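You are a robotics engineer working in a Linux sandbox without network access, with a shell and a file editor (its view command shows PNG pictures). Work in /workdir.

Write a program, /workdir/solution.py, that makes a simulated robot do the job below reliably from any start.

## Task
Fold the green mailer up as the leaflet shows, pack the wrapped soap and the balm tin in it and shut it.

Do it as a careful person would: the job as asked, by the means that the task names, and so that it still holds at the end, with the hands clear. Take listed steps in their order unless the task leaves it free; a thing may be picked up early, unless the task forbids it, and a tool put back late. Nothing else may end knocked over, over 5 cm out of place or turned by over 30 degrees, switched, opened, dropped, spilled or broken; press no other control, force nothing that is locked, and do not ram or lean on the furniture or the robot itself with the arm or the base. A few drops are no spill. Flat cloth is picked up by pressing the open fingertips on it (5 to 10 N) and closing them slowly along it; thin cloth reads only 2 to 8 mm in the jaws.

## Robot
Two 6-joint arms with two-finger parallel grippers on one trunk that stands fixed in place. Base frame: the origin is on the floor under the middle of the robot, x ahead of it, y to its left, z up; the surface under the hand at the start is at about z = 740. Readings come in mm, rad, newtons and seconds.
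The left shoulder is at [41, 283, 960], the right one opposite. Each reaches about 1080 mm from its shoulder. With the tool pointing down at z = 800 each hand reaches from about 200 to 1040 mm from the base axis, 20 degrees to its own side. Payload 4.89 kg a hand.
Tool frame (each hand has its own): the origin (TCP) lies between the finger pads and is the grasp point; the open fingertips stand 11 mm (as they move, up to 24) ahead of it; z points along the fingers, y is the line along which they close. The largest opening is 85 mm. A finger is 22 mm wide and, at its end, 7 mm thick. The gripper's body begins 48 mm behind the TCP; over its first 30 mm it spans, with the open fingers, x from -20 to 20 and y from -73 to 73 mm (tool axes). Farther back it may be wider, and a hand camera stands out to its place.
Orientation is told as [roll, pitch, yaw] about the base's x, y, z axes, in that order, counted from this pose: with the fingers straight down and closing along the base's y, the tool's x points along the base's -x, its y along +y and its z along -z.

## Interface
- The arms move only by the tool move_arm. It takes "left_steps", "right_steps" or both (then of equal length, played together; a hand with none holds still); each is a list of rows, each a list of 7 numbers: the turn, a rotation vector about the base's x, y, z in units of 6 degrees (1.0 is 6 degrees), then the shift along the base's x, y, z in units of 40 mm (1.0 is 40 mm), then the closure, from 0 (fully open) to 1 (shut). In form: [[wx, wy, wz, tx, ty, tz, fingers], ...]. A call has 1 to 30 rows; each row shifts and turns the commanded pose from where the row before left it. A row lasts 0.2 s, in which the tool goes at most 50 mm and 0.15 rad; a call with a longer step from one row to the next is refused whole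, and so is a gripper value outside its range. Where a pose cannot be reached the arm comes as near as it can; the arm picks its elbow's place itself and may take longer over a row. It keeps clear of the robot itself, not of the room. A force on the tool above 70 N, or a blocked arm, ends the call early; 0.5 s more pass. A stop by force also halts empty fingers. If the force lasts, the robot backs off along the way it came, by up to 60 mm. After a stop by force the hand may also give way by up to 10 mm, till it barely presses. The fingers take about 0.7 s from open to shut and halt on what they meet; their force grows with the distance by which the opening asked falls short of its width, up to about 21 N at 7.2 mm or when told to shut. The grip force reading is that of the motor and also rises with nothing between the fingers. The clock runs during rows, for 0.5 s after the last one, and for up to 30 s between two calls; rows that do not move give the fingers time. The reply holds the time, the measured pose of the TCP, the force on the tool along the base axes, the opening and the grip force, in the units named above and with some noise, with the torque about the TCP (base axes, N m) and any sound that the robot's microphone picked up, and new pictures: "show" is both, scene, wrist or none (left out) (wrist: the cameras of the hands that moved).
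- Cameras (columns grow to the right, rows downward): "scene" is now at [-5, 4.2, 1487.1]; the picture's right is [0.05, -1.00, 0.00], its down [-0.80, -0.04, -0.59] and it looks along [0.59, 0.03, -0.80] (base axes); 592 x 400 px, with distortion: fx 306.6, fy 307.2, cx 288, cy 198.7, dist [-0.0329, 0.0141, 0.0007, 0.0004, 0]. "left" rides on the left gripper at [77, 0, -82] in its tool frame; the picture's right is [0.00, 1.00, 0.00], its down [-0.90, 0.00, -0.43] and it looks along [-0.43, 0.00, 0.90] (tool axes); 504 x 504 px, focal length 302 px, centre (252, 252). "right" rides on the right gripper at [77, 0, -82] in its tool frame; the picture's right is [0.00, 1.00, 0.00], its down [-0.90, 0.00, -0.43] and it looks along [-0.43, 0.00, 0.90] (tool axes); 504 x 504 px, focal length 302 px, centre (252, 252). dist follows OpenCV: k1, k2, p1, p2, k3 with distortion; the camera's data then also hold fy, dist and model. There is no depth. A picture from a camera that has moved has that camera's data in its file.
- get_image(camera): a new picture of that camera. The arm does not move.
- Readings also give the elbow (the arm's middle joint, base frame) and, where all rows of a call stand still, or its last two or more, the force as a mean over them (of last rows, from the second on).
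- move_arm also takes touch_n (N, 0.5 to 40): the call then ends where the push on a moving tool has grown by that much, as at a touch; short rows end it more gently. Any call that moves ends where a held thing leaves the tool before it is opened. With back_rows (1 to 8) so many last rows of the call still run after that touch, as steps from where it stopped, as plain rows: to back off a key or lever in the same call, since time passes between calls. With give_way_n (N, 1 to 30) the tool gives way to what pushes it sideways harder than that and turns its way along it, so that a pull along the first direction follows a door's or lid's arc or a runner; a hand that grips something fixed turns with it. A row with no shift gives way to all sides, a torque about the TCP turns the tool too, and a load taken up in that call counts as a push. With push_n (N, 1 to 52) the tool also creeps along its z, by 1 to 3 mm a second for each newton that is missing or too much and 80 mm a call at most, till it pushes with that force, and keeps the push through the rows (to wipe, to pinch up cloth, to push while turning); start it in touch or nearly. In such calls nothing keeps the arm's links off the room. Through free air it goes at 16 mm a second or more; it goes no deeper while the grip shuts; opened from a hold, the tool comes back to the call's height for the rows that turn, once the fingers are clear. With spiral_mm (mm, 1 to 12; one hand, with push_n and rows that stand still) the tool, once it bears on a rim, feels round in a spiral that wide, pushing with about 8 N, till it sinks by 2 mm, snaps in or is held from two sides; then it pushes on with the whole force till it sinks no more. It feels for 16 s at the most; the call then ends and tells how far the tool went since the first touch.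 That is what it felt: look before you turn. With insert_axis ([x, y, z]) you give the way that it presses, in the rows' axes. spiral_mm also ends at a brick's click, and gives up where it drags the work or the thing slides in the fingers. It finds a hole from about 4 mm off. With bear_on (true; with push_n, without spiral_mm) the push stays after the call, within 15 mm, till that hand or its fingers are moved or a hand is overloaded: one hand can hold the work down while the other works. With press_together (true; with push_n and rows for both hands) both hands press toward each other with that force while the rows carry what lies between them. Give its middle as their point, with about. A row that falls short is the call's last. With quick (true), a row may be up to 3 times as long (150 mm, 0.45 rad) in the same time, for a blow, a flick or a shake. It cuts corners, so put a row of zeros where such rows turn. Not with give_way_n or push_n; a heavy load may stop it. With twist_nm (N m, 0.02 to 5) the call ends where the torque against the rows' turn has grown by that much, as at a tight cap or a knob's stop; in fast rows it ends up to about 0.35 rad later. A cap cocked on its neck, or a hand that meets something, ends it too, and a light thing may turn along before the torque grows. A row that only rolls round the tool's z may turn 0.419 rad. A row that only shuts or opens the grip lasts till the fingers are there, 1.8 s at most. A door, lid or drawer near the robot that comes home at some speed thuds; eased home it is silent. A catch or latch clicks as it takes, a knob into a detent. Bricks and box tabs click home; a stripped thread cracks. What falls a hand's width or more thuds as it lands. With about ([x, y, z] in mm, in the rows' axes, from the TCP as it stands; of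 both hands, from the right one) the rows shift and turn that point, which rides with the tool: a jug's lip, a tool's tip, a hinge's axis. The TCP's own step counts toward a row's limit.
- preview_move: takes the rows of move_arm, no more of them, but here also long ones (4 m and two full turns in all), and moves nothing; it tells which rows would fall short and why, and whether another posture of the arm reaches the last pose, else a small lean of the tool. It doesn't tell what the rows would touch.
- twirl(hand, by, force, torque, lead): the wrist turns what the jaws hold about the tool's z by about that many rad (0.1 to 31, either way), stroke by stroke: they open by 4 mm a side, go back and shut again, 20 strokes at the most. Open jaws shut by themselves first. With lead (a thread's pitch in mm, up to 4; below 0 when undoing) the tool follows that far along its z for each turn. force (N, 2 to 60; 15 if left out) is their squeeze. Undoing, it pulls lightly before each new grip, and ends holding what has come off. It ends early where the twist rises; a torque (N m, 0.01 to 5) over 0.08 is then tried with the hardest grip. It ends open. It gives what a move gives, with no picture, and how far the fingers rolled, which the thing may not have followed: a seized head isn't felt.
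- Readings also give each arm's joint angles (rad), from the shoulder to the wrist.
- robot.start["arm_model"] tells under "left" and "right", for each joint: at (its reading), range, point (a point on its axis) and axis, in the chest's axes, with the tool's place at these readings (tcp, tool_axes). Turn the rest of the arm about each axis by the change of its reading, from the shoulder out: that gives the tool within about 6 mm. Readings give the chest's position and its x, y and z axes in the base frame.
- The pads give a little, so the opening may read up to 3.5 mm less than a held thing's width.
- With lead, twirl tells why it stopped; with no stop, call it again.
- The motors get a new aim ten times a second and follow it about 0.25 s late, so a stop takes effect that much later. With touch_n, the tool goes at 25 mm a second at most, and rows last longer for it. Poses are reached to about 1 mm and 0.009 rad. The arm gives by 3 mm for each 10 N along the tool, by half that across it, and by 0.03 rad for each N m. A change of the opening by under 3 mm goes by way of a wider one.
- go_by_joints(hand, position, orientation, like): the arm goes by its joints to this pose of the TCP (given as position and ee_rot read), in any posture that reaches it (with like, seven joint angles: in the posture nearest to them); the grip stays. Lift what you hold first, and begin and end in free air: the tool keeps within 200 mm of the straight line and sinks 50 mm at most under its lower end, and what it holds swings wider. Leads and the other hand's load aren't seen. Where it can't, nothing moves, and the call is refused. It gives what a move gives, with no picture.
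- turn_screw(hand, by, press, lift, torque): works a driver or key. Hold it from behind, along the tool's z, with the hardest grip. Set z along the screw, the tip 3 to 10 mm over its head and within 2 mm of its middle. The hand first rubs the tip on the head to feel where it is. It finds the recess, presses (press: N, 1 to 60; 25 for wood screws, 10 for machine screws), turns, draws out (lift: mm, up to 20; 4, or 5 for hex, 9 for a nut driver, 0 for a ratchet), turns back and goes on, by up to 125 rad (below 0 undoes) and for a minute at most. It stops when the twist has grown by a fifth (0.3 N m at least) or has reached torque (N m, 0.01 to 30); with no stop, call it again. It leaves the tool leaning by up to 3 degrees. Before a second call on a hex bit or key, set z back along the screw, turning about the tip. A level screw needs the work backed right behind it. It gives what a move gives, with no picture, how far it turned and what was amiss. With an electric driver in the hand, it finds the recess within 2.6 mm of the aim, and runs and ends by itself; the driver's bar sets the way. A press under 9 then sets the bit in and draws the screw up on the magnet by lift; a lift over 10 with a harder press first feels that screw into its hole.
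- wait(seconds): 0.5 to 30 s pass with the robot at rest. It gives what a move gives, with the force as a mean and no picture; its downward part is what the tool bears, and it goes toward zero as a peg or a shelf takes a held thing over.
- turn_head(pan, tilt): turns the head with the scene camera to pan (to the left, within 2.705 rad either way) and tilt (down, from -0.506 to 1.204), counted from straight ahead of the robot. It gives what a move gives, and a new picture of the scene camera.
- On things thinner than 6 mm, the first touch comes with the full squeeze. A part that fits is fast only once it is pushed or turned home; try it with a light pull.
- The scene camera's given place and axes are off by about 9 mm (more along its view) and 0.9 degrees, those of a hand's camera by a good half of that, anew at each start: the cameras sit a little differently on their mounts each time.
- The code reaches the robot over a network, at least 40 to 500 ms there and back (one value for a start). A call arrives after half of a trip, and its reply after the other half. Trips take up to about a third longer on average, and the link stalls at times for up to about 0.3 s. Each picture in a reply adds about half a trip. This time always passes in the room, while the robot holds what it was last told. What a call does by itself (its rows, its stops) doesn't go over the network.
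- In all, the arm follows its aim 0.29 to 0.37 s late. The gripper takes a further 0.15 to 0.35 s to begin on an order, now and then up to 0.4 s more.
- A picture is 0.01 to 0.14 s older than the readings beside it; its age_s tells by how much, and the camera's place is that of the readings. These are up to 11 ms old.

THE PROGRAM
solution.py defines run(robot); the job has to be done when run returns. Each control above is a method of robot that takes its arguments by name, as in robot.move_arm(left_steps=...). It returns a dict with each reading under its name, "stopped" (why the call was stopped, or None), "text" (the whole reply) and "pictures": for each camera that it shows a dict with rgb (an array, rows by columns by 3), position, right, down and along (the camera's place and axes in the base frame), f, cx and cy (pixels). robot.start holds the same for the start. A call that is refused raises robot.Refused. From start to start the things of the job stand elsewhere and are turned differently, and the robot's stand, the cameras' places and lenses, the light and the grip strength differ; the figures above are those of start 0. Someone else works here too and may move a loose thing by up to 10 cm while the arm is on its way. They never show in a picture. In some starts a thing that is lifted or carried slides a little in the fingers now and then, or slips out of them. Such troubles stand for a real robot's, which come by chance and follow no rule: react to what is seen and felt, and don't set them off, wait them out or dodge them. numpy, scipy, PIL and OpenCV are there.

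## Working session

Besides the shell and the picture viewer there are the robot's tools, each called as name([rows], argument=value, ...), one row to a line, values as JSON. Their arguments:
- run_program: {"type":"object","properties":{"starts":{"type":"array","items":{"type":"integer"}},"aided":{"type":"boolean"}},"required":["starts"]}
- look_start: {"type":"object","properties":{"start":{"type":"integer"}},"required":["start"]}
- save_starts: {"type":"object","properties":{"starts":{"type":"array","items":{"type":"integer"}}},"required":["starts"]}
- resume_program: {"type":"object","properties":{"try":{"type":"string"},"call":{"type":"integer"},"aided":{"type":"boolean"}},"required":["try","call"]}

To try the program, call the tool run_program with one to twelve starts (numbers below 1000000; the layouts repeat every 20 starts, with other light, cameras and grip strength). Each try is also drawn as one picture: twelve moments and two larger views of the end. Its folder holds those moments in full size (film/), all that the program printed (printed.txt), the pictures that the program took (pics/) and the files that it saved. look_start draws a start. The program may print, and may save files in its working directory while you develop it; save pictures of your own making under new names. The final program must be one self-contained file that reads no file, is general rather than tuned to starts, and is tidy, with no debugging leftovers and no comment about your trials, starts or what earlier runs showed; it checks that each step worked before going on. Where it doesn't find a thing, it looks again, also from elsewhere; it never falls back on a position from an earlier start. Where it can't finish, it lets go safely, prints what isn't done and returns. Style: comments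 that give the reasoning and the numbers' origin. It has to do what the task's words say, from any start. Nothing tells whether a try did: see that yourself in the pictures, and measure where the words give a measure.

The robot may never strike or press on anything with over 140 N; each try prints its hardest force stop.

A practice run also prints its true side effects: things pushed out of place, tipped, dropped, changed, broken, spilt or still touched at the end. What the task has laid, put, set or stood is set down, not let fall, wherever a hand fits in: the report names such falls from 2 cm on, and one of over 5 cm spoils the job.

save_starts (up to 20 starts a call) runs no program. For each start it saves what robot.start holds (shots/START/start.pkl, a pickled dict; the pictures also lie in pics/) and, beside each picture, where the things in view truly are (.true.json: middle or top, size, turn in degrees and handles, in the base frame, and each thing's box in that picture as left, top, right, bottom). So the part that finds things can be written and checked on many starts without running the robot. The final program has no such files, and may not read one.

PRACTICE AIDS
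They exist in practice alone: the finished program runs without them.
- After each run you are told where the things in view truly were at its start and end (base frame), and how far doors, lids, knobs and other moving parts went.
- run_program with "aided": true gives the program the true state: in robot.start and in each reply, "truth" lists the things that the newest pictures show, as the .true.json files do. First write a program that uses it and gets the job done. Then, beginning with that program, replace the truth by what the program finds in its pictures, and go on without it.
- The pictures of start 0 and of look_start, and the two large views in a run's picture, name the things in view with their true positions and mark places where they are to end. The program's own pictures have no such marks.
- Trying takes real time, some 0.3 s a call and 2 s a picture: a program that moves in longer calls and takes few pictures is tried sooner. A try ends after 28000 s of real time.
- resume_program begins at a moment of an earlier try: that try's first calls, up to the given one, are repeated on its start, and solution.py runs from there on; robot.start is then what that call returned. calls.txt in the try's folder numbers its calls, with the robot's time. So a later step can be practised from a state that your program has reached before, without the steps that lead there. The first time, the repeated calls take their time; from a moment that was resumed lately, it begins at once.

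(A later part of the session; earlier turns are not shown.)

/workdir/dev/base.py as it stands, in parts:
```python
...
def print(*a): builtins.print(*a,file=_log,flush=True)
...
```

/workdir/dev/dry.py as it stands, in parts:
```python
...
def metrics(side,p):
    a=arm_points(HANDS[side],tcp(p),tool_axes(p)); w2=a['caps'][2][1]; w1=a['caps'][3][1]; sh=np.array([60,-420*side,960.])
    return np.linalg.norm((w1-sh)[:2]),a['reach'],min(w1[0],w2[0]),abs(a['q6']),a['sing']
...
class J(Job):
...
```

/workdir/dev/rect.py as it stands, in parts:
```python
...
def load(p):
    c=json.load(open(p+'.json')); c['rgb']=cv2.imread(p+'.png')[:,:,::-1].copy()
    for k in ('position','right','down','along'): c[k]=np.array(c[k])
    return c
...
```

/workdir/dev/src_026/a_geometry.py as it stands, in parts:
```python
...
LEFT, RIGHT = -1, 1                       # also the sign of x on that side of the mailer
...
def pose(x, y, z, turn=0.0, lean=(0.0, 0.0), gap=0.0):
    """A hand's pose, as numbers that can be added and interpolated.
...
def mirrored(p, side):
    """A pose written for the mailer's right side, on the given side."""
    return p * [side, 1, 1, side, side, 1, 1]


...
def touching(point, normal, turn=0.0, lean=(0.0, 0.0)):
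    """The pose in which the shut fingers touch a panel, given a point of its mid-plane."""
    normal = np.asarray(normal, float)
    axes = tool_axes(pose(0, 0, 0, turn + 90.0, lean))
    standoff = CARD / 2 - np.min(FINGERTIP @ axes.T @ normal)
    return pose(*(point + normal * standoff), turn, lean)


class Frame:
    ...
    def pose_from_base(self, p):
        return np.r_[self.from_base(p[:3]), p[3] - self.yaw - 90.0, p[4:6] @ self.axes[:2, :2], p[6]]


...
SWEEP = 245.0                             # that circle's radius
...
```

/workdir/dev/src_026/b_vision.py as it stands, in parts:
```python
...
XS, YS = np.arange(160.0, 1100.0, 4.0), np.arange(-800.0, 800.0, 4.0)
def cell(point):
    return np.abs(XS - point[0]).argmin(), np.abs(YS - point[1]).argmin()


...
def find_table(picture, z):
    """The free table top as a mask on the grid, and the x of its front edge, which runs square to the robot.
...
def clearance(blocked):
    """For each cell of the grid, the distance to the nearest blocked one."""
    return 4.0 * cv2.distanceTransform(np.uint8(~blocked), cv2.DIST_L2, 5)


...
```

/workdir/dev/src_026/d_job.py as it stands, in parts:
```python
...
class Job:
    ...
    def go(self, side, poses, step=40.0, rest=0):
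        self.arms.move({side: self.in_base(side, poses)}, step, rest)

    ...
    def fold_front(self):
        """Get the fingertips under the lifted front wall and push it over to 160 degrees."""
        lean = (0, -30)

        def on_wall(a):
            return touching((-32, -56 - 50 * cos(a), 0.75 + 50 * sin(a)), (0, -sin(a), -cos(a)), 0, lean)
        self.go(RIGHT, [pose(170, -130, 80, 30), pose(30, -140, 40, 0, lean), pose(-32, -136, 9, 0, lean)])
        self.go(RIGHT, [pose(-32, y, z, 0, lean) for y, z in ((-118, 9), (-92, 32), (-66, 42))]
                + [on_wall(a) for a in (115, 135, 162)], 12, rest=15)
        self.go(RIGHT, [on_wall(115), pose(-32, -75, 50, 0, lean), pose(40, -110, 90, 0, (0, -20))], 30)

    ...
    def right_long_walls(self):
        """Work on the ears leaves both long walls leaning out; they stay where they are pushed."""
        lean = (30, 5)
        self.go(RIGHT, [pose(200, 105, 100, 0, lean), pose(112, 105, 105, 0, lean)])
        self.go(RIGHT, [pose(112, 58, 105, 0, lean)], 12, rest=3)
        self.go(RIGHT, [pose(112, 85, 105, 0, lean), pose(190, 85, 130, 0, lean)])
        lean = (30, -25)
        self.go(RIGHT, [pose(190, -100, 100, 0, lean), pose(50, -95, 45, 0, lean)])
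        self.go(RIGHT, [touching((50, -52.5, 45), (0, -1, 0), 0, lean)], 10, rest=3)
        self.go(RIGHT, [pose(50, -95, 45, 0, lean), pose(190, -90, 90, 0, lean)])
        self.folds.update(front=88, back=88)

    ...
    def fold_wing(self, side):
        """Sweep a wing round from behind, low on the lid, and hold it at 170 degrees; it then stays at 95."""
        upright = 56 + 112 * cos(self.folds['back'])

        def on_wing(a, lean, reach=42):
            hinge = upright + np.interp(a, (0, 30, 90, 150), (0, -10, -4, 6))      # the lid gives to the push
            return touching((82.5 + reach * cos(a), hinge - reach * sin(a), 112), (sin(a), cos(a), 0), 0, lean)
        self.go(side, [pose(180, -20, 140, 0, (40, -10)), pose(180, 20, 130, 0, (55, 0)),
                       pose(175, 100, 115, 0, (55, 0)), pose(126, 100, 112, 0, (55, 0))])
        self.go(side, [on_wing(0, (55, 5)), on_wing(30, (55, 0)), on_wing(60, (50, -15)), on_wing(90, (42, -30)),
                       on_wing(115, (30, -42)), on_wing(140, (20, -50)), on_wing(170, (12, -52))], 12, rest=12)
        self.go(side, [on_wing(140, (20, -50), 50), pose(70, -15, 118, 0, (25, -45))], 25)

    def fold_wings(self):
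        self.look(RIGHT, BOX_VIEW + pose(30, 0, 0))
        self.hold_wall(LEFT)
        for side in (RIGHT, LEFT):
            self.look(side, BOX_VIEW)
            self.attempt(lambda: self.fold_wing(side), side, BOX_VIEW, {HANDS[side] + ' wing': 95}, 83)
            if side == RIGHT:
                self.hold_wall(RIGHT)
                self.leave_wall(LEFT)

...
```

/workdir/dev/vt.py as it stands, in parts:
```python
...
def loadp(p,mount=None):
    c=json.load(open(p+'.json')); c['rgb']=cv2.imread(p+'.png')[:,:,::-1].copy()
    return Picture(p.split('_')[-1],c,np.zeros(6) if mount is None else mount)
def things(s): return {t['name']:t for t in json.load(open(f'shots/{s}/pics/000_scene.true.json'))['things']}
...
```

```bash
cd /workdir; cat dev/src/b_vision.py; cat dev/dbg.py; cat dev/build.sh dev/brief.sh
```

```text
# ---------------------------------------------------------------- seeing

class Picture:
    """A camera's picture, sorted into card and table.

    mount is how the camera sits off its given place: a shift and a rotation vector in its own axes.
    """

    def __init__(self, camera, data, mount):
        self.camera, self.data, self.mount = camera, data, mount
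        self.position = np.asarray(data['position'], float)
        self.axes = np.array([data['right'], data['down'], data['along']], float)
        rgb = cv2.GaussianBlur(np.asarray(data['rgb'], np.float32), (0, 0), 0.7)
        self.greenness = rgb[..., 1] - rgb[..., 0]
        # tone holds log green/red, log green/blue and log green, each less the table's own, which takes
        # out the camera's colour cast and exposure.  The first two are 0.68 and 0 on card, 0.25 and -0.25
        # on grey things, and the second is -0.45 on the arms' blue caps.
        red, green, blue = np.moveaxis(np.log(rgb + 4.0), 2, 0)
        self.tone = np.dstack([green - red, green - blue, green])
        brown = (self.tone[..., 0] < -0.17) & (self.tone[..., 1] > 0.2) & (rgb[..., 0] > 50)
        self.tone -= np.median(self.tone[brown], 0) if brown.mean() > 0.03 else np.float32((-0.29, 0.37, 4.4))
        self.card = (self.tone[..., 0] > 0.44) & (self.tone[..., 1] > -0.22) & (self.tone[..., 2] > -1.3)
        self.table = (self.tone[..., 0] < 0.13) & (np.abs(self.tone[..., 1]) < 0.16) & (self.tone[..., 2] > -0.9)

    def project(self, points, mount=None):
        """Column and row of points in the base frame."""
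        mount = self.mount if mount is None else mount
        local = ((points - self.position) @ self.axes.T - mount[:3]) @ rotation(mount[3:])
        depth = np.maximum(local[..., 2], 5.0)
        x, y = local[..., 0] / depth, local[..., 1] / depth
        k1, k2, p1, p2, k3 = self.data.get('dist', np.zeros(5))
        r2 = np.minimum(x * x + y * y, 4.0)
        radial = 1 + r2 * (k1 + r2 * (k2 + r2 * k3))
        column = (x * radial + 2 * p1 * x * y + p2 * (r2 + 2 * x * x)) * self.data['f'] + self.data['cx']
        row = (y * radial + p1 * (r2 + 2 * y * y) + 2 * p2 * x * y) * self.data.get('fy', self.data['f'])
        return np.stack([column, row + self.data['cy']], -1) - 0.5      # cx, cy count from the picture's corner

    def from_above(self, layer, xs, ys, z):
        """A layer of the picture on the level grid xs by ys at height z."""
        grid = np.stack(np.meshgrid(xs, ys, [z], indexing='ij'), -1)[:, :, 0]
        return cv2.remap(np.float32(layer), np.float32(self.project(grid)), None, cv2.INTER_LINEAR)

    def silhouette(self, places):
        mask = np.zeros(self.card.shape, np.uint8)
        for name, (axes, shift) in places.items():
            corners = self.project(PANELS[name].corners @ axes.T + shift)
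            cv2.fillPoly(mask, [np.int32(np.round(corners * 8))], 1, shift=3)
        return mask


def sample(layer, pixels, order=0):
    return map_coordinates(np.float32(layer), [pixels[..., 1], pixels[..., 0]], order=order)


def rim_points(places, eye):
    """The outlines' points on the faces toward the eye (cut edges are brown), and their directions."""
    points, along, outward = [], [], []
    for name, (axes, shift) in places.items():
        panel = PANELS[name]
        face = np.sign((eye - shift) @ axes[:, 2]) * CARD / 2
        points.append(panel.rim @ axes.T + shift + face * axes[:, 2])
        along.append(panel.along @ axes.T)
        outward.append(panel.outward @ axes.T)
    return np.vstack(points), np.vstack(along), np.vstack(outward)


def match_edges(picture, places, reach):
    """Look across the expected silhouette, up to reach pixels, for where card gives way to table.

    Card that ends at anything else is only hidden by it.  Gives which rim points were matched, the
    pixels found and the directions in which they were sought.
    """
    points, along, outward = rim_points(places, picture.position)
    pixels = picture.project(points)
    tangent, spread = picture.project(points + along) - pixels, picture.project(points + outward) - pixels
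    normal = tangent[:, ::-1] * (1, -1) / (np.linalg.norm(tangent, axis=1, keepdims=True) + 1e-9)
    normal *= np.sign(np.sum(normal * spread, 1, keepdims=True))
    mask = picture.silhouette(places)
    open_edge = sample(mask, pixels + 3 * normal) + sample(mask, pixels + 7 * normal) == 0
    offsets = np.arange(-reach - 5, reach + 6)
    line = pixels[:, None] + offsets[:, None] * normal[:, None]
    card, table, green = (np.lib.stride_tricks.sliding_window_view(sample(layer, line, order), 11, 1)
                          for layer, order in ((picture.card, 0), (picture.table, 0), (picture.greenness, 1)))
    inside, outside = green[..., 1:3].mean(2), green[..., 8:10].mean(2)
    share = (green[..., 3:8] - outside[..., None]) / np.maximum(inside - outside, 1.0)[..., None]
    fine = share.sum(2) - 2.5                                # the edge's place within the window
    valid = card[..., :3].all(2) & table[..., 8:].all(2) & (np.abs(fine) < 0.75)
    distance = np.where(valid, offsets[5:-5] + fine, np.inf)
    distance = distance[np.arange(len(pixels)), np.abs(distance).argmin(1)]
    found = np.flatnonzero(open_edge & np.isfinite(distance))
    return found, pixels[found] + distance[found, None] * normal[found], normal[found]


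def fit(pictures, frame, folds, calibrate=False):
    """Fit the mailer's place and the angles of its bent creases to its silhouette.

    With calibrate the cameras' mounts are fitted too, in place.  Gives the frame, the folds and how
    many rim points lie within 1.5 pixels of an edge.
    """
    names = list(folds)
    mounts = {p.camera: p.mount for p in pictures} if calibrate else {}
    guess = np.r_[frame.origin[:2], frame.yaw, [folds[n] for n in names], np.zeros(6 * len(mounts))]
    # How far each is expected to be off; the mounts' 5 mm and 0.5 degrees are the robot's data.
    slack = np.r_[6.0, 6.0, 3.0, [4.0] * len(names), ([5.0] * 3 + [0.5] * 3) * len(mounts)]

    def unpack(values):
        fitted = dict(zip(mounts, values[3 + len(names):].reshape(-1, 6)))
        return Frame(*values[:2], frame.origin[2], values[2]), dict(zip(names, values[3:])), fitted

    def misses(values):
        where, bent, fitted = unpack(values)
        places = placed(where, bent)
        parts = []
        for picture, (found, pixels, normal) in zip(pictures, matches):
            expected = picture.project(rim_points(places, picture.position)[0][found], fitted.get(picture.camera))
            parts.append(np.sum((expected - pixels) * normal, 1))
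        return np.concatenate(parts)

    def costs(values):
        miss = misses(values)                                # Cauchy's loss, so that false edges count little
        return np.r_[np.sign(miss) * scale * np.sqrt(np.log1p((miss / scale) ** 2)), (values - guess) / slack]

    values = guess
    for reach, scale in ((45, 20.0), (30, 10.0), (20, 6.0), (12, 3.0), (6, 1.2), (3, 0.7))[0 if calibrate else 2:]:
        matches = [match_edges(p, placed(*unpack(values)[:2]), reach) for p in pictures]
        values = least_squares(costs, values, x_scale=slack, max_nfev=12, ftol=1e-4).x
        for camera, mount in unpack(values)[2].items():
            mounts[camera][:] = mount
    return *unpack(values)[:2], int(np.sum(np.abs(misses(values)) < 1.5))


def disagreement(pictures, frame, folds):
    """How many pixels show table within the expected silhouette, or card outside it."""
    places = placed(frame, folds)
    return sum(np.count_nonzero(np.where(p.silhouette(places), p.table, p.card)) for p in pictures)


def fit_folds(pictures, frame, folds, doubtful):
    """Like fit, but the doubtful creases are sought over their whole range.

    Each degree off the expected angle costs as much as 3 wrong pixels, which noise does not reach.
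    """
    frame, folds, support = fit(pictures, frame, folds)
    for name in doubtful:
        angle = min([folds[name], *np.arange(0.0, 121.0, 6.0)],
                    key=lambda a: disagreement(pictures, frame, {**folds, name: a}) + 3.0 * abs(a - folds[name]))
        if angle != folds[name]:
            frame, folds, support = fit(pictures, frame, {**folds, name: angle})
    return frame, folds, support


def find_mailer(pictures, frame, folds, doubtful):
    """Like fit_folds; but if table shows in over 3 % of the silhouette, the mailer is sought up to 180 mm away."""
    near = fit_folds(pictures, frame, folds, doubtful)
    bare = np.concatenate([p.table[p.silhouette(placed(*near[:2])) > 0] for p in pictures])
    if bare.sum() < 0.03 * len(bare):
        return near
    for step in (40.0, 15.0, 6.0):
        frames = [Frame(*frame.origin + (step * i, step * j, 0), frame.yaw + step / 2 * k)
                  for i in range(-3, 4) for j in range(-3, 4) for k in range(-2, 3)]
        frame = min(frames, key=lambda other: disagreement(pictures[-2:], other, folds))
    return max(near, fit_folds(pictures, frame, folds, doubtful), key=lambda found: found[2])


# The part of the room in which things are sought, on a 4 mm grid: all that the hands can reach.
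XS, YS = np.arange(160.0, 1100.0, 4.0), np.arange(-800.0, 800.0, 4.0)


def cell(point):
    return np.abs(XS - point[0]).argmin(), np.abs(YS - point[1]).argmin()


def drawn(frame, outlines=None):
    """The cells that the flat blank covers, or that other outlines in its frame do."""
    mask = np.zeros((len(XS), len(YS)), np.uint8)
    for corners in outlines or [panel.corners for panel in PANELS.values()]:
        cv2.fillPoly(mask, [np.int32(np.round((frame.to_base(corners)[:, 1::-1] - (YS[0], XS[0])) / 4.0))], 1)
    return mask > 0


def blank_patch(picture, z):
    """The cells of the largest green patch; the leaflet's drawings are much smaller."""
    green = np.uint8(picture.from_above(picture.card, XS, YS, z) > 0.5)
    labels = cv2.connectedComponents(cv2.morphologyEx(green, cv2.MORPH_CLOSE, np.ones((3, 3), np.uint8)))[1]
    return labels == 1 + np.bincount(labels.ravel(), minlength=2)[1:].argmax()


def find_blank(picture, z):
    """The flat blank's frame, or None: its outline is laid on the green patch's middle and turned to fit."""
    def middle(mask):
        return np.array([XS[rows].mean(), YS[columns].mean(), 0.0])

    patch = blank_patch(picture, z)
    if not patch.any():
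        return None
    offset, seen = middle(drawn(Frame(600, 0, 0, 0))) - (600, 0, 0), middle(patch)
    frames = [Frame(*(seen - rotation((0, 0, yaw)) @ offset)[:2], z, yaw) for yaw in range(0, 360, 3)]
    overlap = [np.sum(mask & patch) / np.sum(mask | patch) for mask in map(drawn, frames)]
    return fit([picture], frames[np.argmax(overlap)], {})[0] if max(overlap) > 0.78 else None


def find_table(picture, z):
    """The free table top as a mask on the grid, and the x of its front edge, which runs square to the robot.

    Gaps under 100 mm (the things, glare) are filled in; the leaflet is wider and stays out.
    """
    bare = picture.from_above(picture.table & (picture.tone[..., 0] < 0.1), XS, YS, z) > 0.5
    bare = cv2.morphologyEx(np.uint8(bare), cv2.MORPH_OPEN, np.ones((5, 15), np.uint8))
    rows = np.flatnonzero(bare[:, np.abs(YS) < 450].mean(1) > 0.2)
    if not len(rows):
        raise Failed('the table was not seen')
    top = bare | blank_patch(picture, z)
    top[:rows[0]] = 0
    top = cv2.morphologyEx(np.pad(top, 25), cv2.MORPH_CLOSE, np.ones((25, 25), np.uint8))[25:-25, 25:-25]
    return top > 0, XS[rows[0]]


def clearance(blocked):
    """For each cell of the grid, the distance to the nearest blocked one."""
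    return 4.0 * cv2.distanceTransform(np.uint8(~blocked), cv2.DIST_L2, 5)


def find_thing(picture, thing, z, near=None, within=140.0):
    """The x, y and turn of a thing that lies on a surface at height z, or None.

    Its top is twice as bright as table or card, so it lies where its colour is and where the
    brightness falls off all round its outline.
    """
    low, high = ((XS[0], YS[0]), (XS[-1], YS[-1])) if near is None else (near[:2] - within - 50, near[:2] + within + 50)
    grain = 2.0 if near is None else 1.0
    xs, ys = np.arange(low[0], high[0], grain), np.arange(low[1], high[1], grain)
    tone = picture.from_above(picture.tone, xs, ys, z + thing.height)
    tinted = np.linalg.norm(tone[..., :2] - thing.tint, axis=2) < 0.17
    stride = round(4 / grain)
    solid = cv2.blur(np.float32(tinted), (8 * stride + 1,) * 2)[::stride, ::stride] > 0.7
    centres = np.argwhere(solid) * 4.0 + low
    if near is not None:
        centres = centres[np.linalg.norm(centres - near[:2], axis=1) < within]
    if not len(centres):
        return None
    rim, outward = thing.rim()

    def best(centres, turns, band, enough):
        found = []
        for turn in [0.0] if thing.round else turns:
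            axes = rotation((0, 0, turn))[:2, :2]
            inside, outside = (sample(tone[..., 2].T, (centres[:, None] + (rim + s * outward) @ axes.T - low) / grain, 1)
                               for s in (-band, band))
            score = np.clip((inside - outside) / enough, -0.5, 1.0).mean(1)
            found.append((score.max(), *centres[score.argmax()], turn))
        return max(found)

    score, x, y, turn = best(centres, np.arange(0.0, 180.0, 6.0), 5.0, 0.35)
    if score < 0.72:
        return None
    around = np.mgrid[-5:5.1:0.5, -5:5.1:0.5].reshape(2, -1).T
    return np.array(best(around + (x, y), turn + np.arange(-9.0, 9.5), 2.0, 2.0)[1:])


# ---- debugging aids (never in the final program)
import sys, pickle, time, traceback
np.set_printoptions(suppress=True, precision=1, linewidth=200)
SHORT={'front wall':'F','back wall':'B','lid':'L','tuck flap':'T','left front ear':'lfe','right front ear':'rfe','left back ear':'lbe','right back ear':'rbe',
 'left outer wall':'lo','left wall top':'lt','left inner wall':'li','right outer wall':'ro','right wall top':'rt','right inner wall':'ri','left lid wing':'lw','right lid wing':'rw'}
MINE={{'front wall':'front','back wall':'back','tuck flap':'flap'}.get(k,k.replace('wall top','ridge').replace('lid wing','wing')):v for k,v in SHORT.items()}
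_log=open('log.txt','w')
def log(*a): print(*a,file=_log,flush=True)
def truth(r): return {SHORT.get(t['name'][13:],t['name']):t for t in r.get('truth') or []}
ii=lambda v,f='%.0f':','.join(f%x for x in v).replace('-0,','0,')
FIX=False
class Counted:
    """Logs each call with the step that made it, and keeps the job's state at each call for resuming."""
    def __init__(s,robot): s.r=robot; s.n=0; s.seen={}; s.job=None; s.T={}; s.states={}; s.fits=[]; s.said={}
    def __getattr__(s,k):
        if k.startswith('__') or k=='r': raise AttributeError(k)
        v=getattr(s.r,k)
        if k not in ('move_arm','wait','get_image','turn_head','go_by_joints'): return v
        def call(**kw):
            r=v(**kw); s.n+=1; job=s.job; T=s.T=truth(r)
            if k in ('move_arm','wait'):
                fr=[f for f in traceback.extract_stack() if hasattr(Job,f.name) and f.name not in ('go','run')]
                A=job.arms; A.reply=r; f=job.box or Frame(0,0,0,0); m=T.get('green mailer')
                ch={k:T[k]['now'] for k in SHORT.values() if k in T and abs(T[k]['now']-s.seen.get(k,0))>1.5}; s.seen.update(ch)
                o=f"#{s.n} t{r['clock']:.0f} {fr[-1].name if fr else ''}: "+' '.join(f"{HANDS[h][0].upper()}f[{ii(A.force(h)@f.axes)}]" for h in HANDS if np.linalg.norm(A.force(h))>1.7)
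                if m and job.box:
                    e=np.r_[f.from_base(m['centre'])-(0,0,1),wrapped(m['yaw']-f.yaw),m['tilt']]
                    if np.abs(e).max()>1.5: o+=f" box[{ii(e)}]"
                o+=' '+' '.join(f'{k}={v:.0f}' for k,v in ch.items())
                for h in HANDS:
                    e=A.measured(h,A.aim[h][6])-A.aim[h]; e[6]=A.opening(h)-A.aim[h][6]
                    if HANDS[h]+'_steps' in kw and ((np.linalg.norm(A.force(h))<2 and np.abs(e[:6]).max()>5) or abs(e[6])>2.5): o+=f' AIM{HANDS[h][0]}[{ii(e)}]'
                    elif k=='wait' and np.abs(e[:3]).max()>1: o+=f' lag{HANDS[h][0]}[{ii(e[:3],"%.1f")}]'
                if type(s.r).__name__=='Mock':
                    M=s.r; o+='  | '+' '.join(f'{k}:{v:.0f}' for k,v in M.touch.items() if '_' in k or 'soap' in k or 'tin' in k)+' '+' '.join(f'!{k}:{v:.0f}' for k,v in sorted(M.near.items(),key=lambda x:x[1])[:3]); M.touch={}; M.near={}
                log(o)
                for l in r['text'].split('\n'):
                    if not l.startswith(('left_','right_','left j','right j','chest','head','clock','taken')) and l.strip(): log('  !!',l[:130].replace('; the commanded pose is now the measured one',''))
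            s.states[s.n]=dict(aim={h:a.tolist() for h,a in job.arms.aim.items()},table=float(job.table),box=job.box and [*job.box.origin.tolist(),float(job.box.yaw)],
                folds={k:float(v) for k,v in job.folds.items()},mounts={k:v.tolist() for k,v in job.mounts.items()},places={t.name:p.tolist() for t,p in job.places.items()})
            return r
        return call
_fit=fit
def fit(pictures,frame,folds,calibrate=False):
    t=time.process_time(); box,out,n=_fit(pictures,frame,folds,calibrate); c=DBG; T=c.T; m=T.get('green mailer')
    o=f'  FIT{len(c.fits)} n={n} moved[{ii(frame.from_base(box.origin)[:2],"%.1f")};{wrapped(box.yaw-frame.yaw):.1f}]'
    if m: e=np.r_[box.from_base(m['centre'])[:2],wrapped(m['yaw']-box.yaw)]; o+=f' err[{ii(e,"%.1f")}]'
    o+=' '+' '.join(f"{MINE[k]}={v:.0f}"+(f"({T[MINE[k]]['now']:.0f})" if MINE[k] in T and abs(T[MINE[k]]['now']-v)>3 else '') for k,v in out.items() if abs(v-c.said.get(k,-99))>6 or (MINE[k] in T and abs(T[MINE[k]]['now']-v)>8))
    c.said.update({k:v for k,v in out.items() if abs(v-c.said.get(k,-99))>6})
    if calibrate: o+=f' table {box.origin[2]:.1f} '+' '.join(f'{k}[{ii(v,"%.1f")}]' for k,v in c.job.mounts.items())
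    log(o,f'{time.process_time()-t:.1f}s')
    c.fits.append(dict(call=c.n,pics=[(p.camera,{**p.data,'rgb':cv2.imencode('.png',p.data['rgb'])[1]},p.mount.copy()) for p in pictures],frame=[*frame.origin,frame.yaw],folds=dict(folds),truth=T,calibrate=calibrate,out=([*box.origin,box.yaw],out,n)))
    if FIX and m and len(pictures)>1 and not calibrate:
        if np.abs(e).max()>2.5: log('  FIXED pose'); box=Frame(*m['centre'][:2],box.origin[2],m['yaw'])
        out={k:T[MINE[k]]['now'] if MINE[k] in T else v for k,v in out.items()}; n=max(n,100)
    return box,out,n
_find_thing=find_thing
def find_thing(picture,thing,z,near=None,*a):
    r=_find_thing(picture,thing,z,near,*a); t=DBG.T.get(thing.name)
    log(f'  {thing.name} by {picture.camera}: {r}'+(f" true {t['centre']} {t['yaw']} tilt {t['tilt']}" if t else ''))
    return r
def make(robot,state=None):
    global DBG
    DBG=Counted(robot); job=DBG.job=Job(DBG)
    if state:
        DBG.n=state['n']; job.arms.aim={h:np.array(a) for h,a in state['aim'].items()}; job.table=state['table']; job.box=state['box'] and Frame(*state['box']); job.folds=state['folds']
        job.mounts={k:np.array(v) for k,v in state['mounts'].items()}; job.places={t:np.array(state['places'][t.name]) for t in (SOAP,TIN) if t.name in state['places']}
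    return job
def guarded(robot,work,state=None):
    job=make(robot,state)
    try: work(job); log('DONE')
    except Exception: log(traceback.format_exc()[-600:])
    pickle.dump(dict(states=DBG.states,fits=DBG.fits),open('dump.pkl','wb'))


cd /workdir; cat dev/src/[a-d]_*.py dev/dbg.py - > solution.py; python3 -m py_compile solution.py; date
# last lines and notable events of each start of the latest (or given) run
cd /workdir; date; n=${2:-$(ls runs | tail -1 | cut -d_ -f1)}
for d in runs/${n}_*; do echo "== $d"; grep -E '!!' $d/log.txt | grep -v 'changed by\|stops so far' | cut -c1-100 | uniq -c | head -8; grep -vE ': *$|^ +[~^]+$|^    |!!' $d/log.txt | sed 's/ [0-9.]*s$//' | tail -${1:-5} | cut -c1-170; done
```

```bash
cd /workdir; cat dev/dry.py; cat dev/local.py; ls runs | tail -20; nproc
```

```text
"""kinematic dry run: smallest wrist radius u and largest reach for each step, for given box frames"""
import sys,glob,traceback,os
os.chdir('/workdir/dev'); sys.path.insert(0,'.')
from mock import arm_points
exec(''.join(open(f).read() for f in sorted(glob.glob('src/[a-d]_*.py'))))
def metrics(side,p):
    a=arm_points(HANDS[side],tcp(p),tool_axes(p)); w2=a['caps'][2][1]; w1=a['caps'][3][1]; sh=np.array([60,-420*side,960.])
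    return np.linalg.norm((w1-sh)[:2]),a['reach'],min(w1[0],w2[0]),abs(a['q6']),a['sing']
class Dry(Arms):
    def __init__(s): s.aim={h:pose(560,-50-370*h,1040,gap=85) for h in HANDS}; s.clicks=0; s.out={}
    def opening(s,side): return 7 if s.aim[side][6]<1 else s.aim[side][6]+9
    def force(s,side): return np.array([0,0,20.])
    def measured(s,side,gap): return s.aim[side]
    def settle(s): pass
    def play(s,paths,step,rest,**o):
        s.clicks=2; n=[f.name for f in traceback.extract_stack() if hasattr(Job,f.name) and f.name not in('go','look','carry','attempt','press')][-1]
        for h,P in paths.items():
            for p in s.track(s.aim[h],P,40): s.out.setdefault(n+HANDS[h][0].upper(),[]).append(metrics(h,p))
            s.aim[h]=P[-1]
        return None,None
class J(Job):
    def __init__(s,f): s.arms=Dry(); s.table=740; s.box=Frame(f[0],f[1],740,f[2]); s.folds={}; s.places={}
    def look(s,side,view,expected=None): s.go(side,[view]); s.folds.update(expected or {})
if __name__=='__main__':
  for f in eval(sys.argv[1]):
    j=J(f); j.raise_long_walls(); j.turn_in_ears(); j.close_sides()
    for h,t,sp in((RIGHT,TIN,(44,22)),(LEFT,SOAP,(-20,1))):
        j.arms.aim[h]=j.in_base(h,[pose(380,0,7,0,(0,-20))])[0]; j.lay_in(h,t,sp); j.shove(h,t,np.array([20.,22,0]),sp); j.arms.move({h:j.in_base(h,[INSIDE_VIEW,BESIDE_BOX])}) if 0 else None
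    j.fold_wings(); j.shut(); print('==',f)
    for k,v in j.arms.out.items():
        v=np.array(v); lo,hi=v.min(0),v.max(0)
        if lo[1]<215 or hi[1]>780 or lo[2]<185 or hi[3]>160 or lo[4]<.3: print(f'{k:22s} u {lo[0]:.0f} D {lo[1]:.0f}..{hi[1]:.0f} x {lo[2]:.0f} q6 {hi[3]:.0f} sing {lo[4]:.2f}')
"""usage: local.py from_state to_state step step ...   (steps are python expressions on job; from '-' or '-(args of Mock)')"""
import sys,pickle,os,time,glob
os.chdir('/workdir/dev'); sys.path.insert(0,'.')
import mock
src=''.join(open(f).read() for f in sorted(glob.glob('src/[a-d]_*.py'))+['dbg.py']).replace("open('log.txt','w')","__import__('sys').stdout")
open('/tmp/all.py','w').write(src); exec(compile(src,'/tmp/all.py','exec'))
a,b=sys.argv[1:3]; t0=time.time()
if a[0]=='-': job=make(mock.Mock(*eval(a[1:] or '()'),render=True))
else: job=pickle.load(open(f'/tmp/st_{a}.pkl','rb')); DBG=job.robot; job.places={(SOAP if 'soap' in t.name else TIN):p for t,p in job.places.items()}
M=job.robot.r; M.film=[]
try:
    for e in sys.argv[3:]: exec(e)
finally:
    if M.film: M.film=M.film[-16:]; M.save('/tmp/a.png')
M.film=[]; DBG.fits=[]; pickle.dump(job,open(f'/tmp/st_{b}.pkl','wb')); print('real %.0f s'%(time.time()-t0))
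019_start46
020_start46
021_start46
022_start46
023_start0
023_start11
023_start6
023_start9
024_start6
025_start1
025_start12
025_start19
025_start4
025_start5
026_start1
026_start12
026_start19
026_start2
026_start4
026_start5
2
```

```bash
cd /workdir; grep -n 'lock' runs/026_start2/log.txt runs/026_start12/log.txt runs/025_start12/log.txt | cut -c1-150; echo; tail -22 runs/026_start5/log.txt | cut -c1-170
```

```text
runs/026_start2/log.txt:180:#187 t409 lock: Lf[3,-6,23] Rf[0,0,31] rt=93 ri=87
runs/026_start2/log.txt:183:#188 t411 lock: Lf[1,-3,22] Rf[0,-2,34] 
runs/026_start2/log.txt:205:#211 t464 lock: Lf[-3,-3,30] Rf[-2,2,11] lt=93 li=87
runs/026_start12/log.txt:161:#171 t351 lock: Lf[2,3,20] Rf[0,-1,32] rt=73 ri=106
runs/026_start12/log.txt:162:#172 t353 lock: Lf[2,4,19] Rf[1,-4,39] 
runs/026_start12/log.txt:163:#173 t355 lock: Lf[3,4,19] Rf[-2,-4,48]  AIMr[-1,0,20,0,0,0,8]
runs/026_start12/log.txt:164:#174 t359 lock: Lf[2,3,20] Rf[0,-3,43] rt=97 ri=84
runs/026_start12/log.txt:188:#197 t406 lock: Lf[-5,-3,29] Rf[1,2,12] lt=74 li=104 AIMl[0,0,14,0,0,0,3]
runs/026_start12/log.txt:189:#198 t408 lock: Lf[-5,-2,34] Rf[1,2,12]  AIMl[-1,0,17,0,1,0,3]
runs/026_start12/log.txt:190:#199 t410 lock: Lf[-7,-3,42] Rf[1,2,11]  AIMl[-1,0,20,0,0,0,8]
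runs/026_start12/log.txt:191:#200 t412 lock: Lf[-4,-3,45] Rf[1,3,11] 
runs/026_start12/log.txt:192:#201 t414 lock: Lf[-8,-6,49] Rf[1,3,11]  AIMl[-1,0,24,0,1,0,8]
runs/026_start12/log.txt:193:#202 t417 lock: Lf[-7,-5,45] Rf[1,2,11] lt=95 li=85
runs/025_start12/log.txt:152:#162 t342 lock: Lf[0,1,19] Rf[-2,-2,35] rt=81 ri=99
runs/025_start12/log.txt:153:#163 t344 lock: Lf[0,1,19] Rf[0,-4,39] rt=90 ri=90
runs/025_start12/log.txt:177:#186 t393 lock: Lf[-3,-2,26] Rf[3,4,12] lt=91 li=90

  !! stops so far: 1, the hardest at 70 N
#92 t192 press:  
  !! stops so far: 1, the hardest at 70 N
#93 t193 press: Lf[-4,-2,19] 
  !! stops so far: 1, the hardest at 70 N
#94 t195 look: Lf[-4,-2,18] 
  !! stops so far: 1, the hardest at 70 N
  FIT11 n=266 moved[0.5,-0.3;-0.0] err[-0.7,0.4,0.2]  0.1s
#97 t198 lift_edge: Lf[-4,-1,17] 
  !! stops so far: 1, the hardest at 70 N
#98 t200 lift_edge: Lf[-1,-1,2]  AIMr[-8,1,1,0,0,0,0]
  !! stops so far: 2, the hardest at 70 N
  !! stopped in row 7 (right hand): the force on the tool passed its limit at 70 N (the readings are from after the stop); the commande
 4, -1.5), at(width - 3.5, -1.5)], 6, rest=1)
    ~~~~~~~^^^^^^^^^^^^^^^^^^^^^^^^^^^^^^^^^^^^^^^^^^^^^^^^^^^^^^^^^^^^^^^^^^^^^^^^^^^^^^^^^
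  File "solution.py", line 595, in go
    self.arms.move({side: self.in_base(side, poses)}, step, rest)
    ~~~~~~~~~~~~~~^^^^^^^^^^^^^^^^^^^^^^^^^^^^^^^^^^^^^^^^^^^^^^^
  File "solution.py", line 553, in move
    raise Failed('a move was cut short: ' + why)
<run_path>.Failed: a move was cut short: stopped in row 7 (right hand): the force on the tool passed its limit at 70 N (the readings are from after the stop); the command
```

```bash
cd /workdir; grep -n 'tuck_lid\|shut\|fold_wing' -A1 runs/026_start12/log.txt | tail -40 | cut -c1-170; python3 dev/dry.py "[(500,-130,-90),(500,-240,-90),(530,-200,-90)]"
```

```text
256:#270 t545 fold_wing: Lf[0,-1,11] 
257:#271 t552 fold_wing: Lf[0,-1,12] L=-5 rw=172
258:#272 t553 fold_wing: Lf[0,-1,11] 
259:#273 t554 fold_wing: Lf[-1,-2,12] rw=98
260-#274 t556 look: Lf[1,-1,11] 
--
270:#286 t573 fold_wing: Rf[0,2,8] L=-1
271:#287 t580 fold_wing: Rf[0,1,12] L=-7 lw=172
272:#288 t581 fold_wing: Rf[0,3,7] lw=97
273-#289 t583 look: Rf[0,1,11] 
--
275:#292 t588 shut: Rf[-1,1,9] 
276-#293 t589 press: Rf[0,0,12] 
--
282:#300 t602 tuck_lid: Lf[0,-2,11] L=-1
283:#301 t609 tuck_lid: Lf[0,-2,10] Rf[0,-2,2] L=66 T=105
284:#302 t615 tuck_lid: Lf[0,-1,12] L=94 T=85
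285:#303 t618 tuck_lid: Lf[0,-1,11] 
286-#304 t621 look: Lf[0,-1,11] 
--
288:#307 t627 tuck_lid: Lf[0,-1,11] 
289:#308 t634 tuck_lid: Lf[0,-1,12] 
290:#309 t640 tuck_lid: Lf[0,-1,12] 
291:#310 t644 tuck_lid: Lf[0,0,10] 
292-#311 t646 look: Lf[0,-1,12] 
--
294:#314 t652 tuck_lid: Lf[-1,0,12] 
295:#315 t658 tuck_lid: Lf[0,1,11] 
296:#316 t664 tuck_lid: Lf[0,1,11] 
297:#317 t668 tuck_lid: Lf[0,1,12] 
298-#318 t670 look: Lf[0,0,11] 
--
306:    self.shut()
307-    ~~~~~~~~~^^
308:  File "solution.py", line 1174, in shut
309:    self.attempt(self.tuck_lid, RIGHT, BOX_VIEW, {'lid': 90, 'flap': 88}, 78)
310-    ~~~~~~~~~~~~^^^^^^^^^^^^^^^^^^^^^^^^^^^^^^^^^^^^^^^^^^^^^^^^^^^^^^^^^^^^^
== (500, -130, -90)
fold_frontR            u 175 D 181..341 x 151 q6 93 sing 0.95
right_long_wallsR      u 93 D 107..476 x 134 q6 94 sing 0.78
close_sidesR           u 118 D 143..353 x 159 q6 113 sing 0.80
hold_wallR             u 197 D 203..265 x 217 q6 13 sing 0.99
leave_wallR            u 201 D 205..228 x 221 q6 12 sing 0.99
fold_wingsR            u 169 D 170..329 x 219 q6 106 sing 0.96
fold_wingR             u 167 D 167..458 x 227 q6 45 sing 0.62
shutR                  u 201 D 210..289 x 219 q6 31 sing 0.99
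== (500, -240, -90)
raise_long_wallsR      u 160 D 194..503 x 220 q6 114 sing 0.98
fold_frontR            u 93 D 93..340 x 141 q6 108 sing 0.98
right_long_wallsR      u 97 D 99..499 x 134 q6 108 sing 0.78
close_sidesR           u 137 D 150..364 x 155 q6 127 sing 0.82
roll_inR               u 211 D 211..347 x 270 q6 54 sing 0.70
hold_wallR             u 133 D 142..216 x 192 q6 9 sing 1.00
leave_wallR            u 139 D 144..171 x 198 q6 9 sing 1.00
fold_wingsR            u 116 D 121..348 x 166 q6 120 sing 0.83
fold_wingR             u 118 D 119..500 x 164 q6 56 sing 0.62
shutR                  u 137 D 150..253 x 196 q6 51 sing 1.00
tuck_lidR              u 141 D 171..569 x 199 q6 104 sing 0.91
== (530, -200, -90)
fold_frontR            u 150 D 151..365 x 173 q6 101 sing 0.97
right_long_wallsR      u 131 D 135..517 x 162 q6 102 sing 0.78
close_sidesR           u 169 D 192..380 x 185 q6 120 sing 0.80
hold_wallR             u 184 D 189..260 x 243 q6 0 sing 1.00
leave_wallR            u 188 D 192..219 x 248 q6 0 sing 1.00
fold_wingsR            u 165 D 167..365 x 222 q6 113 sing 0.89
fold_wingR             u 167 D 167..510 x 220 q6 51 sing 0.63
shutR                  u 187 D 196..286 x 247 q6 43 sing 1.00
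tuck_lidR              u 190 D 212..606 x 249 q6 99 sing 0.91
```

```bash
cd /workdir/dev; cat vt.py; sed -n 1,60p mock.py | grep -n 'def arm_points' -A25; ls ../shots/1 ../shots/1/pics; python3 -c "
import json;d=json.load(open('../shots/1/pics/000_scene.true.json'));print([ (t['name']) for t in d][:8] if isinstance(d,list) else d.keys())"
```

```text
import sys,os,json,pickle,time
os.chdir('/workdir')
exec(open('dev/src/a_geometry.py').read()+open('dev/src/b_vision.py').read())
np.set_printoptions(precision=1,suppress=True,linewidth=200)
def loadp(p,mount=None):
    c=json.load(open(p+'.json')); c['rgb']=cv2.imread(p+'.png')[:,:,::-1].copy()
    return Picture(p.split('_')[-1],c,np.zeros(6) if mount is None else mount)
def things(s): return {t['name']:t for t in json.load(open(f'shots/{s}/pics/000_scene.true.json'))['things']}
def overlay(p,frame,folds,flip=True):
    im=np.clip(255*(p.data['rgb']/255.)**0.7,0,255).astype(np.uint8)[:,:,::-1].copy(); pl=placed(frame,folds)
    for n,(a,t) in pl.items(): cv2.polylines(im,[np.int32(p.project(PANELS[n].corners@a.T+t)*8)],True,(255,200,200),1,cv2.LINE_AA,3)
    for q in match_edges(p,pl,3)[1]: cv2.circle(im,tuple(np.int32(q+.5)),1,(0,0,255),-1)
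    return im[::-1,::-1].copy() if flip and p.camera!='scene' else im
def loadfits(run):
    D=pickle.load(open(f'runs/{run}/dump.pkl','rb'))
    for f in D['fits']: f['P']=lambda f=f:[Picture(c,{**d,'rgb':cv2.imdecode(d['rgb'],1)},m.copy()) for c,d,m in f['pics']]
    return D['fits']
59:def arm_points(h,p,R):
60-    s=1 if h=='left' else -1; z=R[:,2]; W=p-242*z; d=W[:2]-[60,420*s]
../shots/1:
pics
start.pkl

../shots/1/pics:
000_left.json
000_left.png
000_left.true.json
000_right.json
000_right.png
000_right.true.json
000_scene.json
000_scene.png
000_scene.true.json
dict_keys(['time_s', 'things'])
```

```bash
cd /workdir/dev; sed -n 59,75p mock.py; cat > /tmp/wp.py <<'EOF'
exec(open('/workdir/dev/vt.py').read())
for s in range(20):
    p=loadp(f'shots/{s}/pics/000_scene'); T=things(s)
    top,edge=find_table(p,740.)
    x=max(edge+160,500); room=clearance(~top&(XS[:,None]>x))
    y=max(np.arange(-130.,-250,-10),key=lambda y:min(room[cell((x+55,y))],SWEEP+30))
    L=[t for n,t in T.items() if 'leaf' in n]
    m=T['green mailer']
    print(s,'edge',edge,'goal',x,y,'mailer',np.round(m['centre'][:2]),round(m['yaw']),'leaf',[(np.round(l['centre'][:2]),round(l['yaw']),l['size']) for l in L], [n for n in T if 'mailer' not in n and 'leaf' not in n and n not in ('wrapped soap','balm tin')])
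EOF
python3 /tmp/wp.py
```

```text
def arm_points(h,p,R):
    s=1 if h=='left' else -1; z=R[:,2]; W=p-242*z; d=W[:2]-[60,420*s]
    a=np.arctan2(d[1],d[0])+s*np.arcsin(min(1,134/np.linalg.norm(d))); r=np.array([np.cos(a),np.sin(a),0]); l=np.array([-r[1],r[0],0])
    ax=np.cross(z,l); sing=np.linalg.norm(ax); ax/=sing; w2=W-100*ax; w1=w2+127*s*l; sh=np.array([60,420*s,960.])
    u,v=(w1-sh)@r,(w1-sh)[2]; D=np.hypot(u,v); c=np.clip((425**2+D*D-392**2)/(2*425*D),-1,1); e=np.arctan2(v,u)+np.arccos(c)
    el=sh+425*(np.cos(e)*r+[0,0,np.sin(e)]); q6=np.degrees(np.arctan2(np.cross(-ax,R[:,0])@-z,-ax@R[:,0]))
    return dict(caps=[(W-45*z,p-110*z,42,'tool'),(w2-45*ax,W,42,'w2'),(w1+45*s*l,w2,42,'w1'),(el-7*s*l,w1,40,'fore'),(sh-138*s*l,el-138*s*l,58,'upper')],reach=D,q6=q6,sing=sing)
def segd(a,b,c,d):
    t=np.linspace(0,1,12)[:,None]; return np.linalg.norm((a+(b-a)*t)[:,None]-(c+(d-c)*t)[None],axis=2).min()
class Refused(Exception): pass
class Mock:
    Refused=Refused
    def __init__(s,m=(522,-26,-90),soap=(431,300,-143),tin=(432,-361),edge=300,render=False):
        s.m=mujoco.MjModel.from_xml_string(xml(m,soap,tin,edge)); s.d=mujoco.MjData(s.m); s.render=render
        s.H={'left':'l','right':'r'}; s.cmd={}; s.g={}; s.film=[]; s.touch={}; s.near={}; s.sound=None; s.locked=set()
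        for h,n in s.H.items():
            for i in '01':
0 edge 348.0 goal 508.0 -130.0 mailer [616. -50.] 74 leaf [(array([871., 409.]), -79, [420.0, 193.0, 265.0])] []
1 edge 304.0 goal 500 -160.0 mailer [ 446. -177.] 35 leaf [(array([839., 250.]), -85, [420.0, 193.0, 265.0])] []
2 edge 392.0 goal 552.0 -130.0 mailer [620.  14.] 142 leaf [] []
3 edge 400.0 goal 560.0 -130.0 mailer [ 631. -170.] -35 leaf [] []
4 edge 252.0 goal 500 -130.0 mailer [ 504. -154.] -23 leaf [] []
5 edge 336.0 goal 500 -130.0 mailer [637. 135.] 177 leaf [] []
6 edge 292.0 goal 500 -130.0 mailer [522. -26.] -82 leaf [] []
7 edge 336.0 goal 500 -130.0 mailer [653. 157.] -131 leaf [] []
8 edge 392.0 goal 552.0 -130.0 mailer [636. 109.] -151 leaf [(array([934., 493.]), -83, [420.0, 193.0, 265.0])] []
9 edge 388.0 goal 548.0 -130.0 mailer [588.  13.] -106 leaf [] []
10 edge 280.0 goal 500 -130.0 mailer [473. -90.] -75 leaf [(array([805., 392.]), -92, [420.0, 193.0, 265.0])] []
11 edge 300.0 goal 500 -130.0 mailer [556. -95.] -80 leaf [] []
12 edge 448.0 goal 608.0 -130.0 mailer [688.  77.] -105 leaf [] []
13 edge 256.0 goal 500 -130.0 mailer [527.  81.] -168 leaf [(array([825., 404.]), -94, [420.0, 193.0, 265.0])] []
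14 edge 344.0 goal 504.0 -130.0 mailer [584. -52.] 23 leaf [(array([859., 355.]), -75, [420.0, 193.0, 265.0])] []
15 edge 332.0 goal 500 -130.0 mailer [572. 152.] 171 leaf [(array([883., 413.]), -93, [420.0, 193.0, 265.0])] []
16 edge 344.0 goal 504.0 -130.0 mailer [563.  19.] 157 leaf [] []
17 edge 340.0 goal 500.0 -130.0 mailer [533.  85.] -104 leaf [] []
18 edge 308.0 goal 500 -150.0 mailer [517. -81.] 18 leaf [(array([846., 260.]), -103, [420.0, 193.0, 265.0])] []
19 edge 264.0 goal 500 -130.0 mailer [441. -97.] -127 leaf [(array([790., 312.]), -74, [420.0, 193.0, 265.0])] []
```

```bash
cd /workdir/dev; cat sub.py; sed -i 's/max(edge+160,500)/max(edge+160,520)/' /tmp/wp.py; python3 /tmp/wp.py | cut -c1-40 | grep -v -- -130; python3 - <<'EOF'
import re
p='src/d_job.py'; s=open(p).read()
s=s.replace("""        lean = (30, -25)
        self.go(RIGHT, [pose(190, -100, 100, 0, lean), pose(50, -95, 45, 0, lean)])
        self.go(RIGHT, [touching((50, -52.5, 45), (0, -1, 0), 0, lean)], 10, rest=3)
        self.go(RIGHT, [pose(50, -95, 45, 0, lean), pose(190, -90, 90, 0, lean)])
""","""        lean = (0, -20)
        self.go(RIGHT, [pose(170, -95, 100), pose(50, -95, 45, 0, lean)])
        self.go(RIGHT, [touching((50, -52.5, 45), (0, -1, 0), 0, lean)], 10, rest=3)
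        self.go(RIGHT, [pose(50, -95, 45, 0, lean), pose(170, -90, 90)])
""")
s=s.replace("pose(30, -140, 40, 0, lean), pose(-32, -136, 9, 0, lean)","pose(10, -140, 40, 0, (0, -20)), pose(-32, -136, 9, 0, lean)")
s=s.replace("pose(180, -20, 140, 0, (40, -10)), pose(180, 20, 130, 0, (55, 0))","pose(170, -10, 140, 0, (10, -5)), pose(180, 20, 130, 0, (55, 0))")
s=s.replace("BOX_VIEW + pose(30, 0, 0)","BOX_VIEW")
open(p,'w').write(s)
EOF
python3 dry.py "[(505,-105,-90),(505,-155,-97),(505,-200,-97),(505,-200,-83)]"
```

```text
"""replace (or append) the methods given on stdin in a file: sub.py file"""
import sys,re
path=sys.argv[1]; s=open(path).read(); new=sys.stdin.read()
for m in re.finditer(r'(?ms)^    def (\w+)\(.*?(?=^    def |\Z)',new):
    body=m.group(0).rstrip()+'\n\n'
    o=re.search(r'(?ms)^    def %s\(.*?(?=^    def |^    @|^    # |^\S|\Z)'%m.group(1),s)
    s=s[:o.start()]+body+s[o.end():] if o else s.rstrip()+'\n\n'+body
open(path,'w').write(s)
1 edge 304.0 goal 520 -180.0 mailer [ 44
18 edge 308.0 goal 520 -160.0 mailer [51
== (505, -105, -90)
fold_frontR            u 217 D 237..351 x 169 q6 89 sing 0.94
fold_wingsR            u 190 D 191..332 x 226 q6 102 sing 0.97
fold_wingR             u 187 D 187..456 x 242 q6 41 sing 0.61
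== (505, -155, -97)
fold_frontR            u 185 D 212..329 x 171 q6 89 sing 0.93
fold_earsR             u 184 D 188..390 x 223 q6 92 sing 0.70
close_sidesR           u 187 D 206..329 x 214 q6 111 sing 0.97
hold_wallR             u 193 D 199..255 x 211 q6 19 sing 0.98
leave_wallR            u 197 D 201..220 x 216 q6 19 sing 0.98
lay_inR                u 187 D 190..321 x 213 q6 111 sing 0.97
fold_wingsR            u 159 D 160..300 x 213 q6 103 sing 0.97
fold_wingR             u 154 D 155..422 x 214 q6 43 sing 0.62
shutR                  u 196 D 206..281 x 214 q6 26 sing 0.98
tuck_lidR              u 183 D 215..588 x 222 q6 88 sing 0.93
== (505, -200, -97)
fold_frontR            u 164 D 186..315 x 166 q6 96 sing 0.94
fold_earsR             u 183 D 185..405 x 221 q6 99 sing 0.71
right_long_wallsR      u 190 D 200..454 x 222 q6 97 sing 0.88
close_sidesR           u 165 D 178..328 x 213 q6 117 sing 0.97
hold_wallR             u 164 D 170..232 x 210 q6 11 sing 0.99
leave_wallR            u 168 D 172..194 x 215 q6 10 sing 0.99
lay_inR                u 189 D 191..321 x 210 q6 117 sing 0.97
fold_wingsR            u 132 D 134..307 x 191 q6 110 sing 0.94
fold_wingR             u 129 D 129..441 x 186 q6 49 sing 0.63
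shutR                  u 167 D 178..263 x 213 q6 33 sing 0.99
tuck_lidR              u 162 D 190..575 x 221 q6 94 sing 0.92
== (505, -200, -83)
raise_long_wallsR      u 183 D 213..533 x 242 q6 115 sing 0.98
fold_frontR            u 155 D 155..368 x 154 q6 108 sing 0.99
right_long_wallsR      u 180 D 184..530 x 233 q6 109 sing 0.90
close_sidesR           u 162 D 173..394 x 222 q6 126 sing 0.97
hold_wallR             u 159 D 166..241 x 218 q6 11 sing 0.99
leave_wallR            u 164 D 168..197 x 224 q6 11 sing 0.99
fold_wingsR            u 148 D 152..377 x 201 q6 120 sing 0.83
fold_wingR             u 152 D 152..532 x 201 q6 56 sing 0.62
shutR                  u 162 D 173..273 x 222 q6 52 sing 0.99
tuck_lidR              u 168 D 194..591 x 227 q6 105 sing 0.91
```

```bash
cd /workdir/dev; python3 - <<'EOF'
s=open('dry.py').read()
s=s.replace(".append(metrics(h,p))",".append([*metrics(h,p),*mirrored(FR.pose_from_base(p),h)])")
s=s.replace("j=J(f); ","j=J(f); FR=j.box; ")
s=s.replace("sing {lo[4]:.2f}')","sing {lo[4]:.2f}',np.round(v[v[:,1].argmin(),5:11]).astype(int))").replace("lo[1]<215","lo[1]<185").replace("lo[2]<185","lo[2]<165")
open('dry.py','w').write(s)
EOF
python3 dry.py "[(505,-200,-97),(505,-200,-83)]"
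```

```text
== (505, -200, -97)
fold_earsR             u 183 D 185..405 x 221 q6 99 sing 0.71 [ 96 -18  12   0  40 -20]
close_sidesR           u 165 D 178..328 x 213 q6 117 sing 0.97 [ 87 -58 112   0   0 -32]
hold_wallR             u 164 D 170..232 x 210 q6 11 sing 0.99 [ 88 -60  95   0   0 -32]
leave_wallR            u 168 D 172..194 x 215 q6 10 sing 0.99 [ 88 -55  85   0   0 -32]
fold_wingsR            u 132 D 134..307 x 191 q6 110 sing 0.94 [ 74 -26 123   0  19 -42]
fold_wingR             u 129 D 129..441 x 186 q6 49 sing 0.63 [ 70 -15 118   0  25 -45]
shutR                  u 167 D 178..263 x 213 q6 33 sing 0.99 [ 87 -58 112   0   0 -32]
== (505, -200, -83)
fold_frontR            u 155 D 155..368 x 154 q6 108 sing 0.99 [ -11 -138   24    0    0  -25]
right_long_wallsR      u 180 D 184..530 x 233 q6 109 sing 0.90 [ 50 -95  45   0   0 -20]
close_sidesR           u 162 D 173..394 x 222 q6 126 sing 0.97 [ 87 -57 112   0   0 -32]
hold_wallR             u 159 D 166..241 x 218 q6 11 sing 0.99 [ 88 -60  95   0   0 -32]
leave_wallR            u 164 D 168..197 x 224 q6 11 sing 0.99 [ 88 -55  85   0   0 -32]
fold_wingsR            u 148 D 152..377 x 201 q6 120 sing 0.83 [ 74 -26 124   0  19 -42]
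fold_wingR             u 152 D 152..532 x 201 q6 56 sing 0.62 [ 70 -15 118   0  25 -45]
shutR                  u 162 D 173..273 x 222 q6 52 sing 0.99 [ 87 -57 112   0   0 -32]
```

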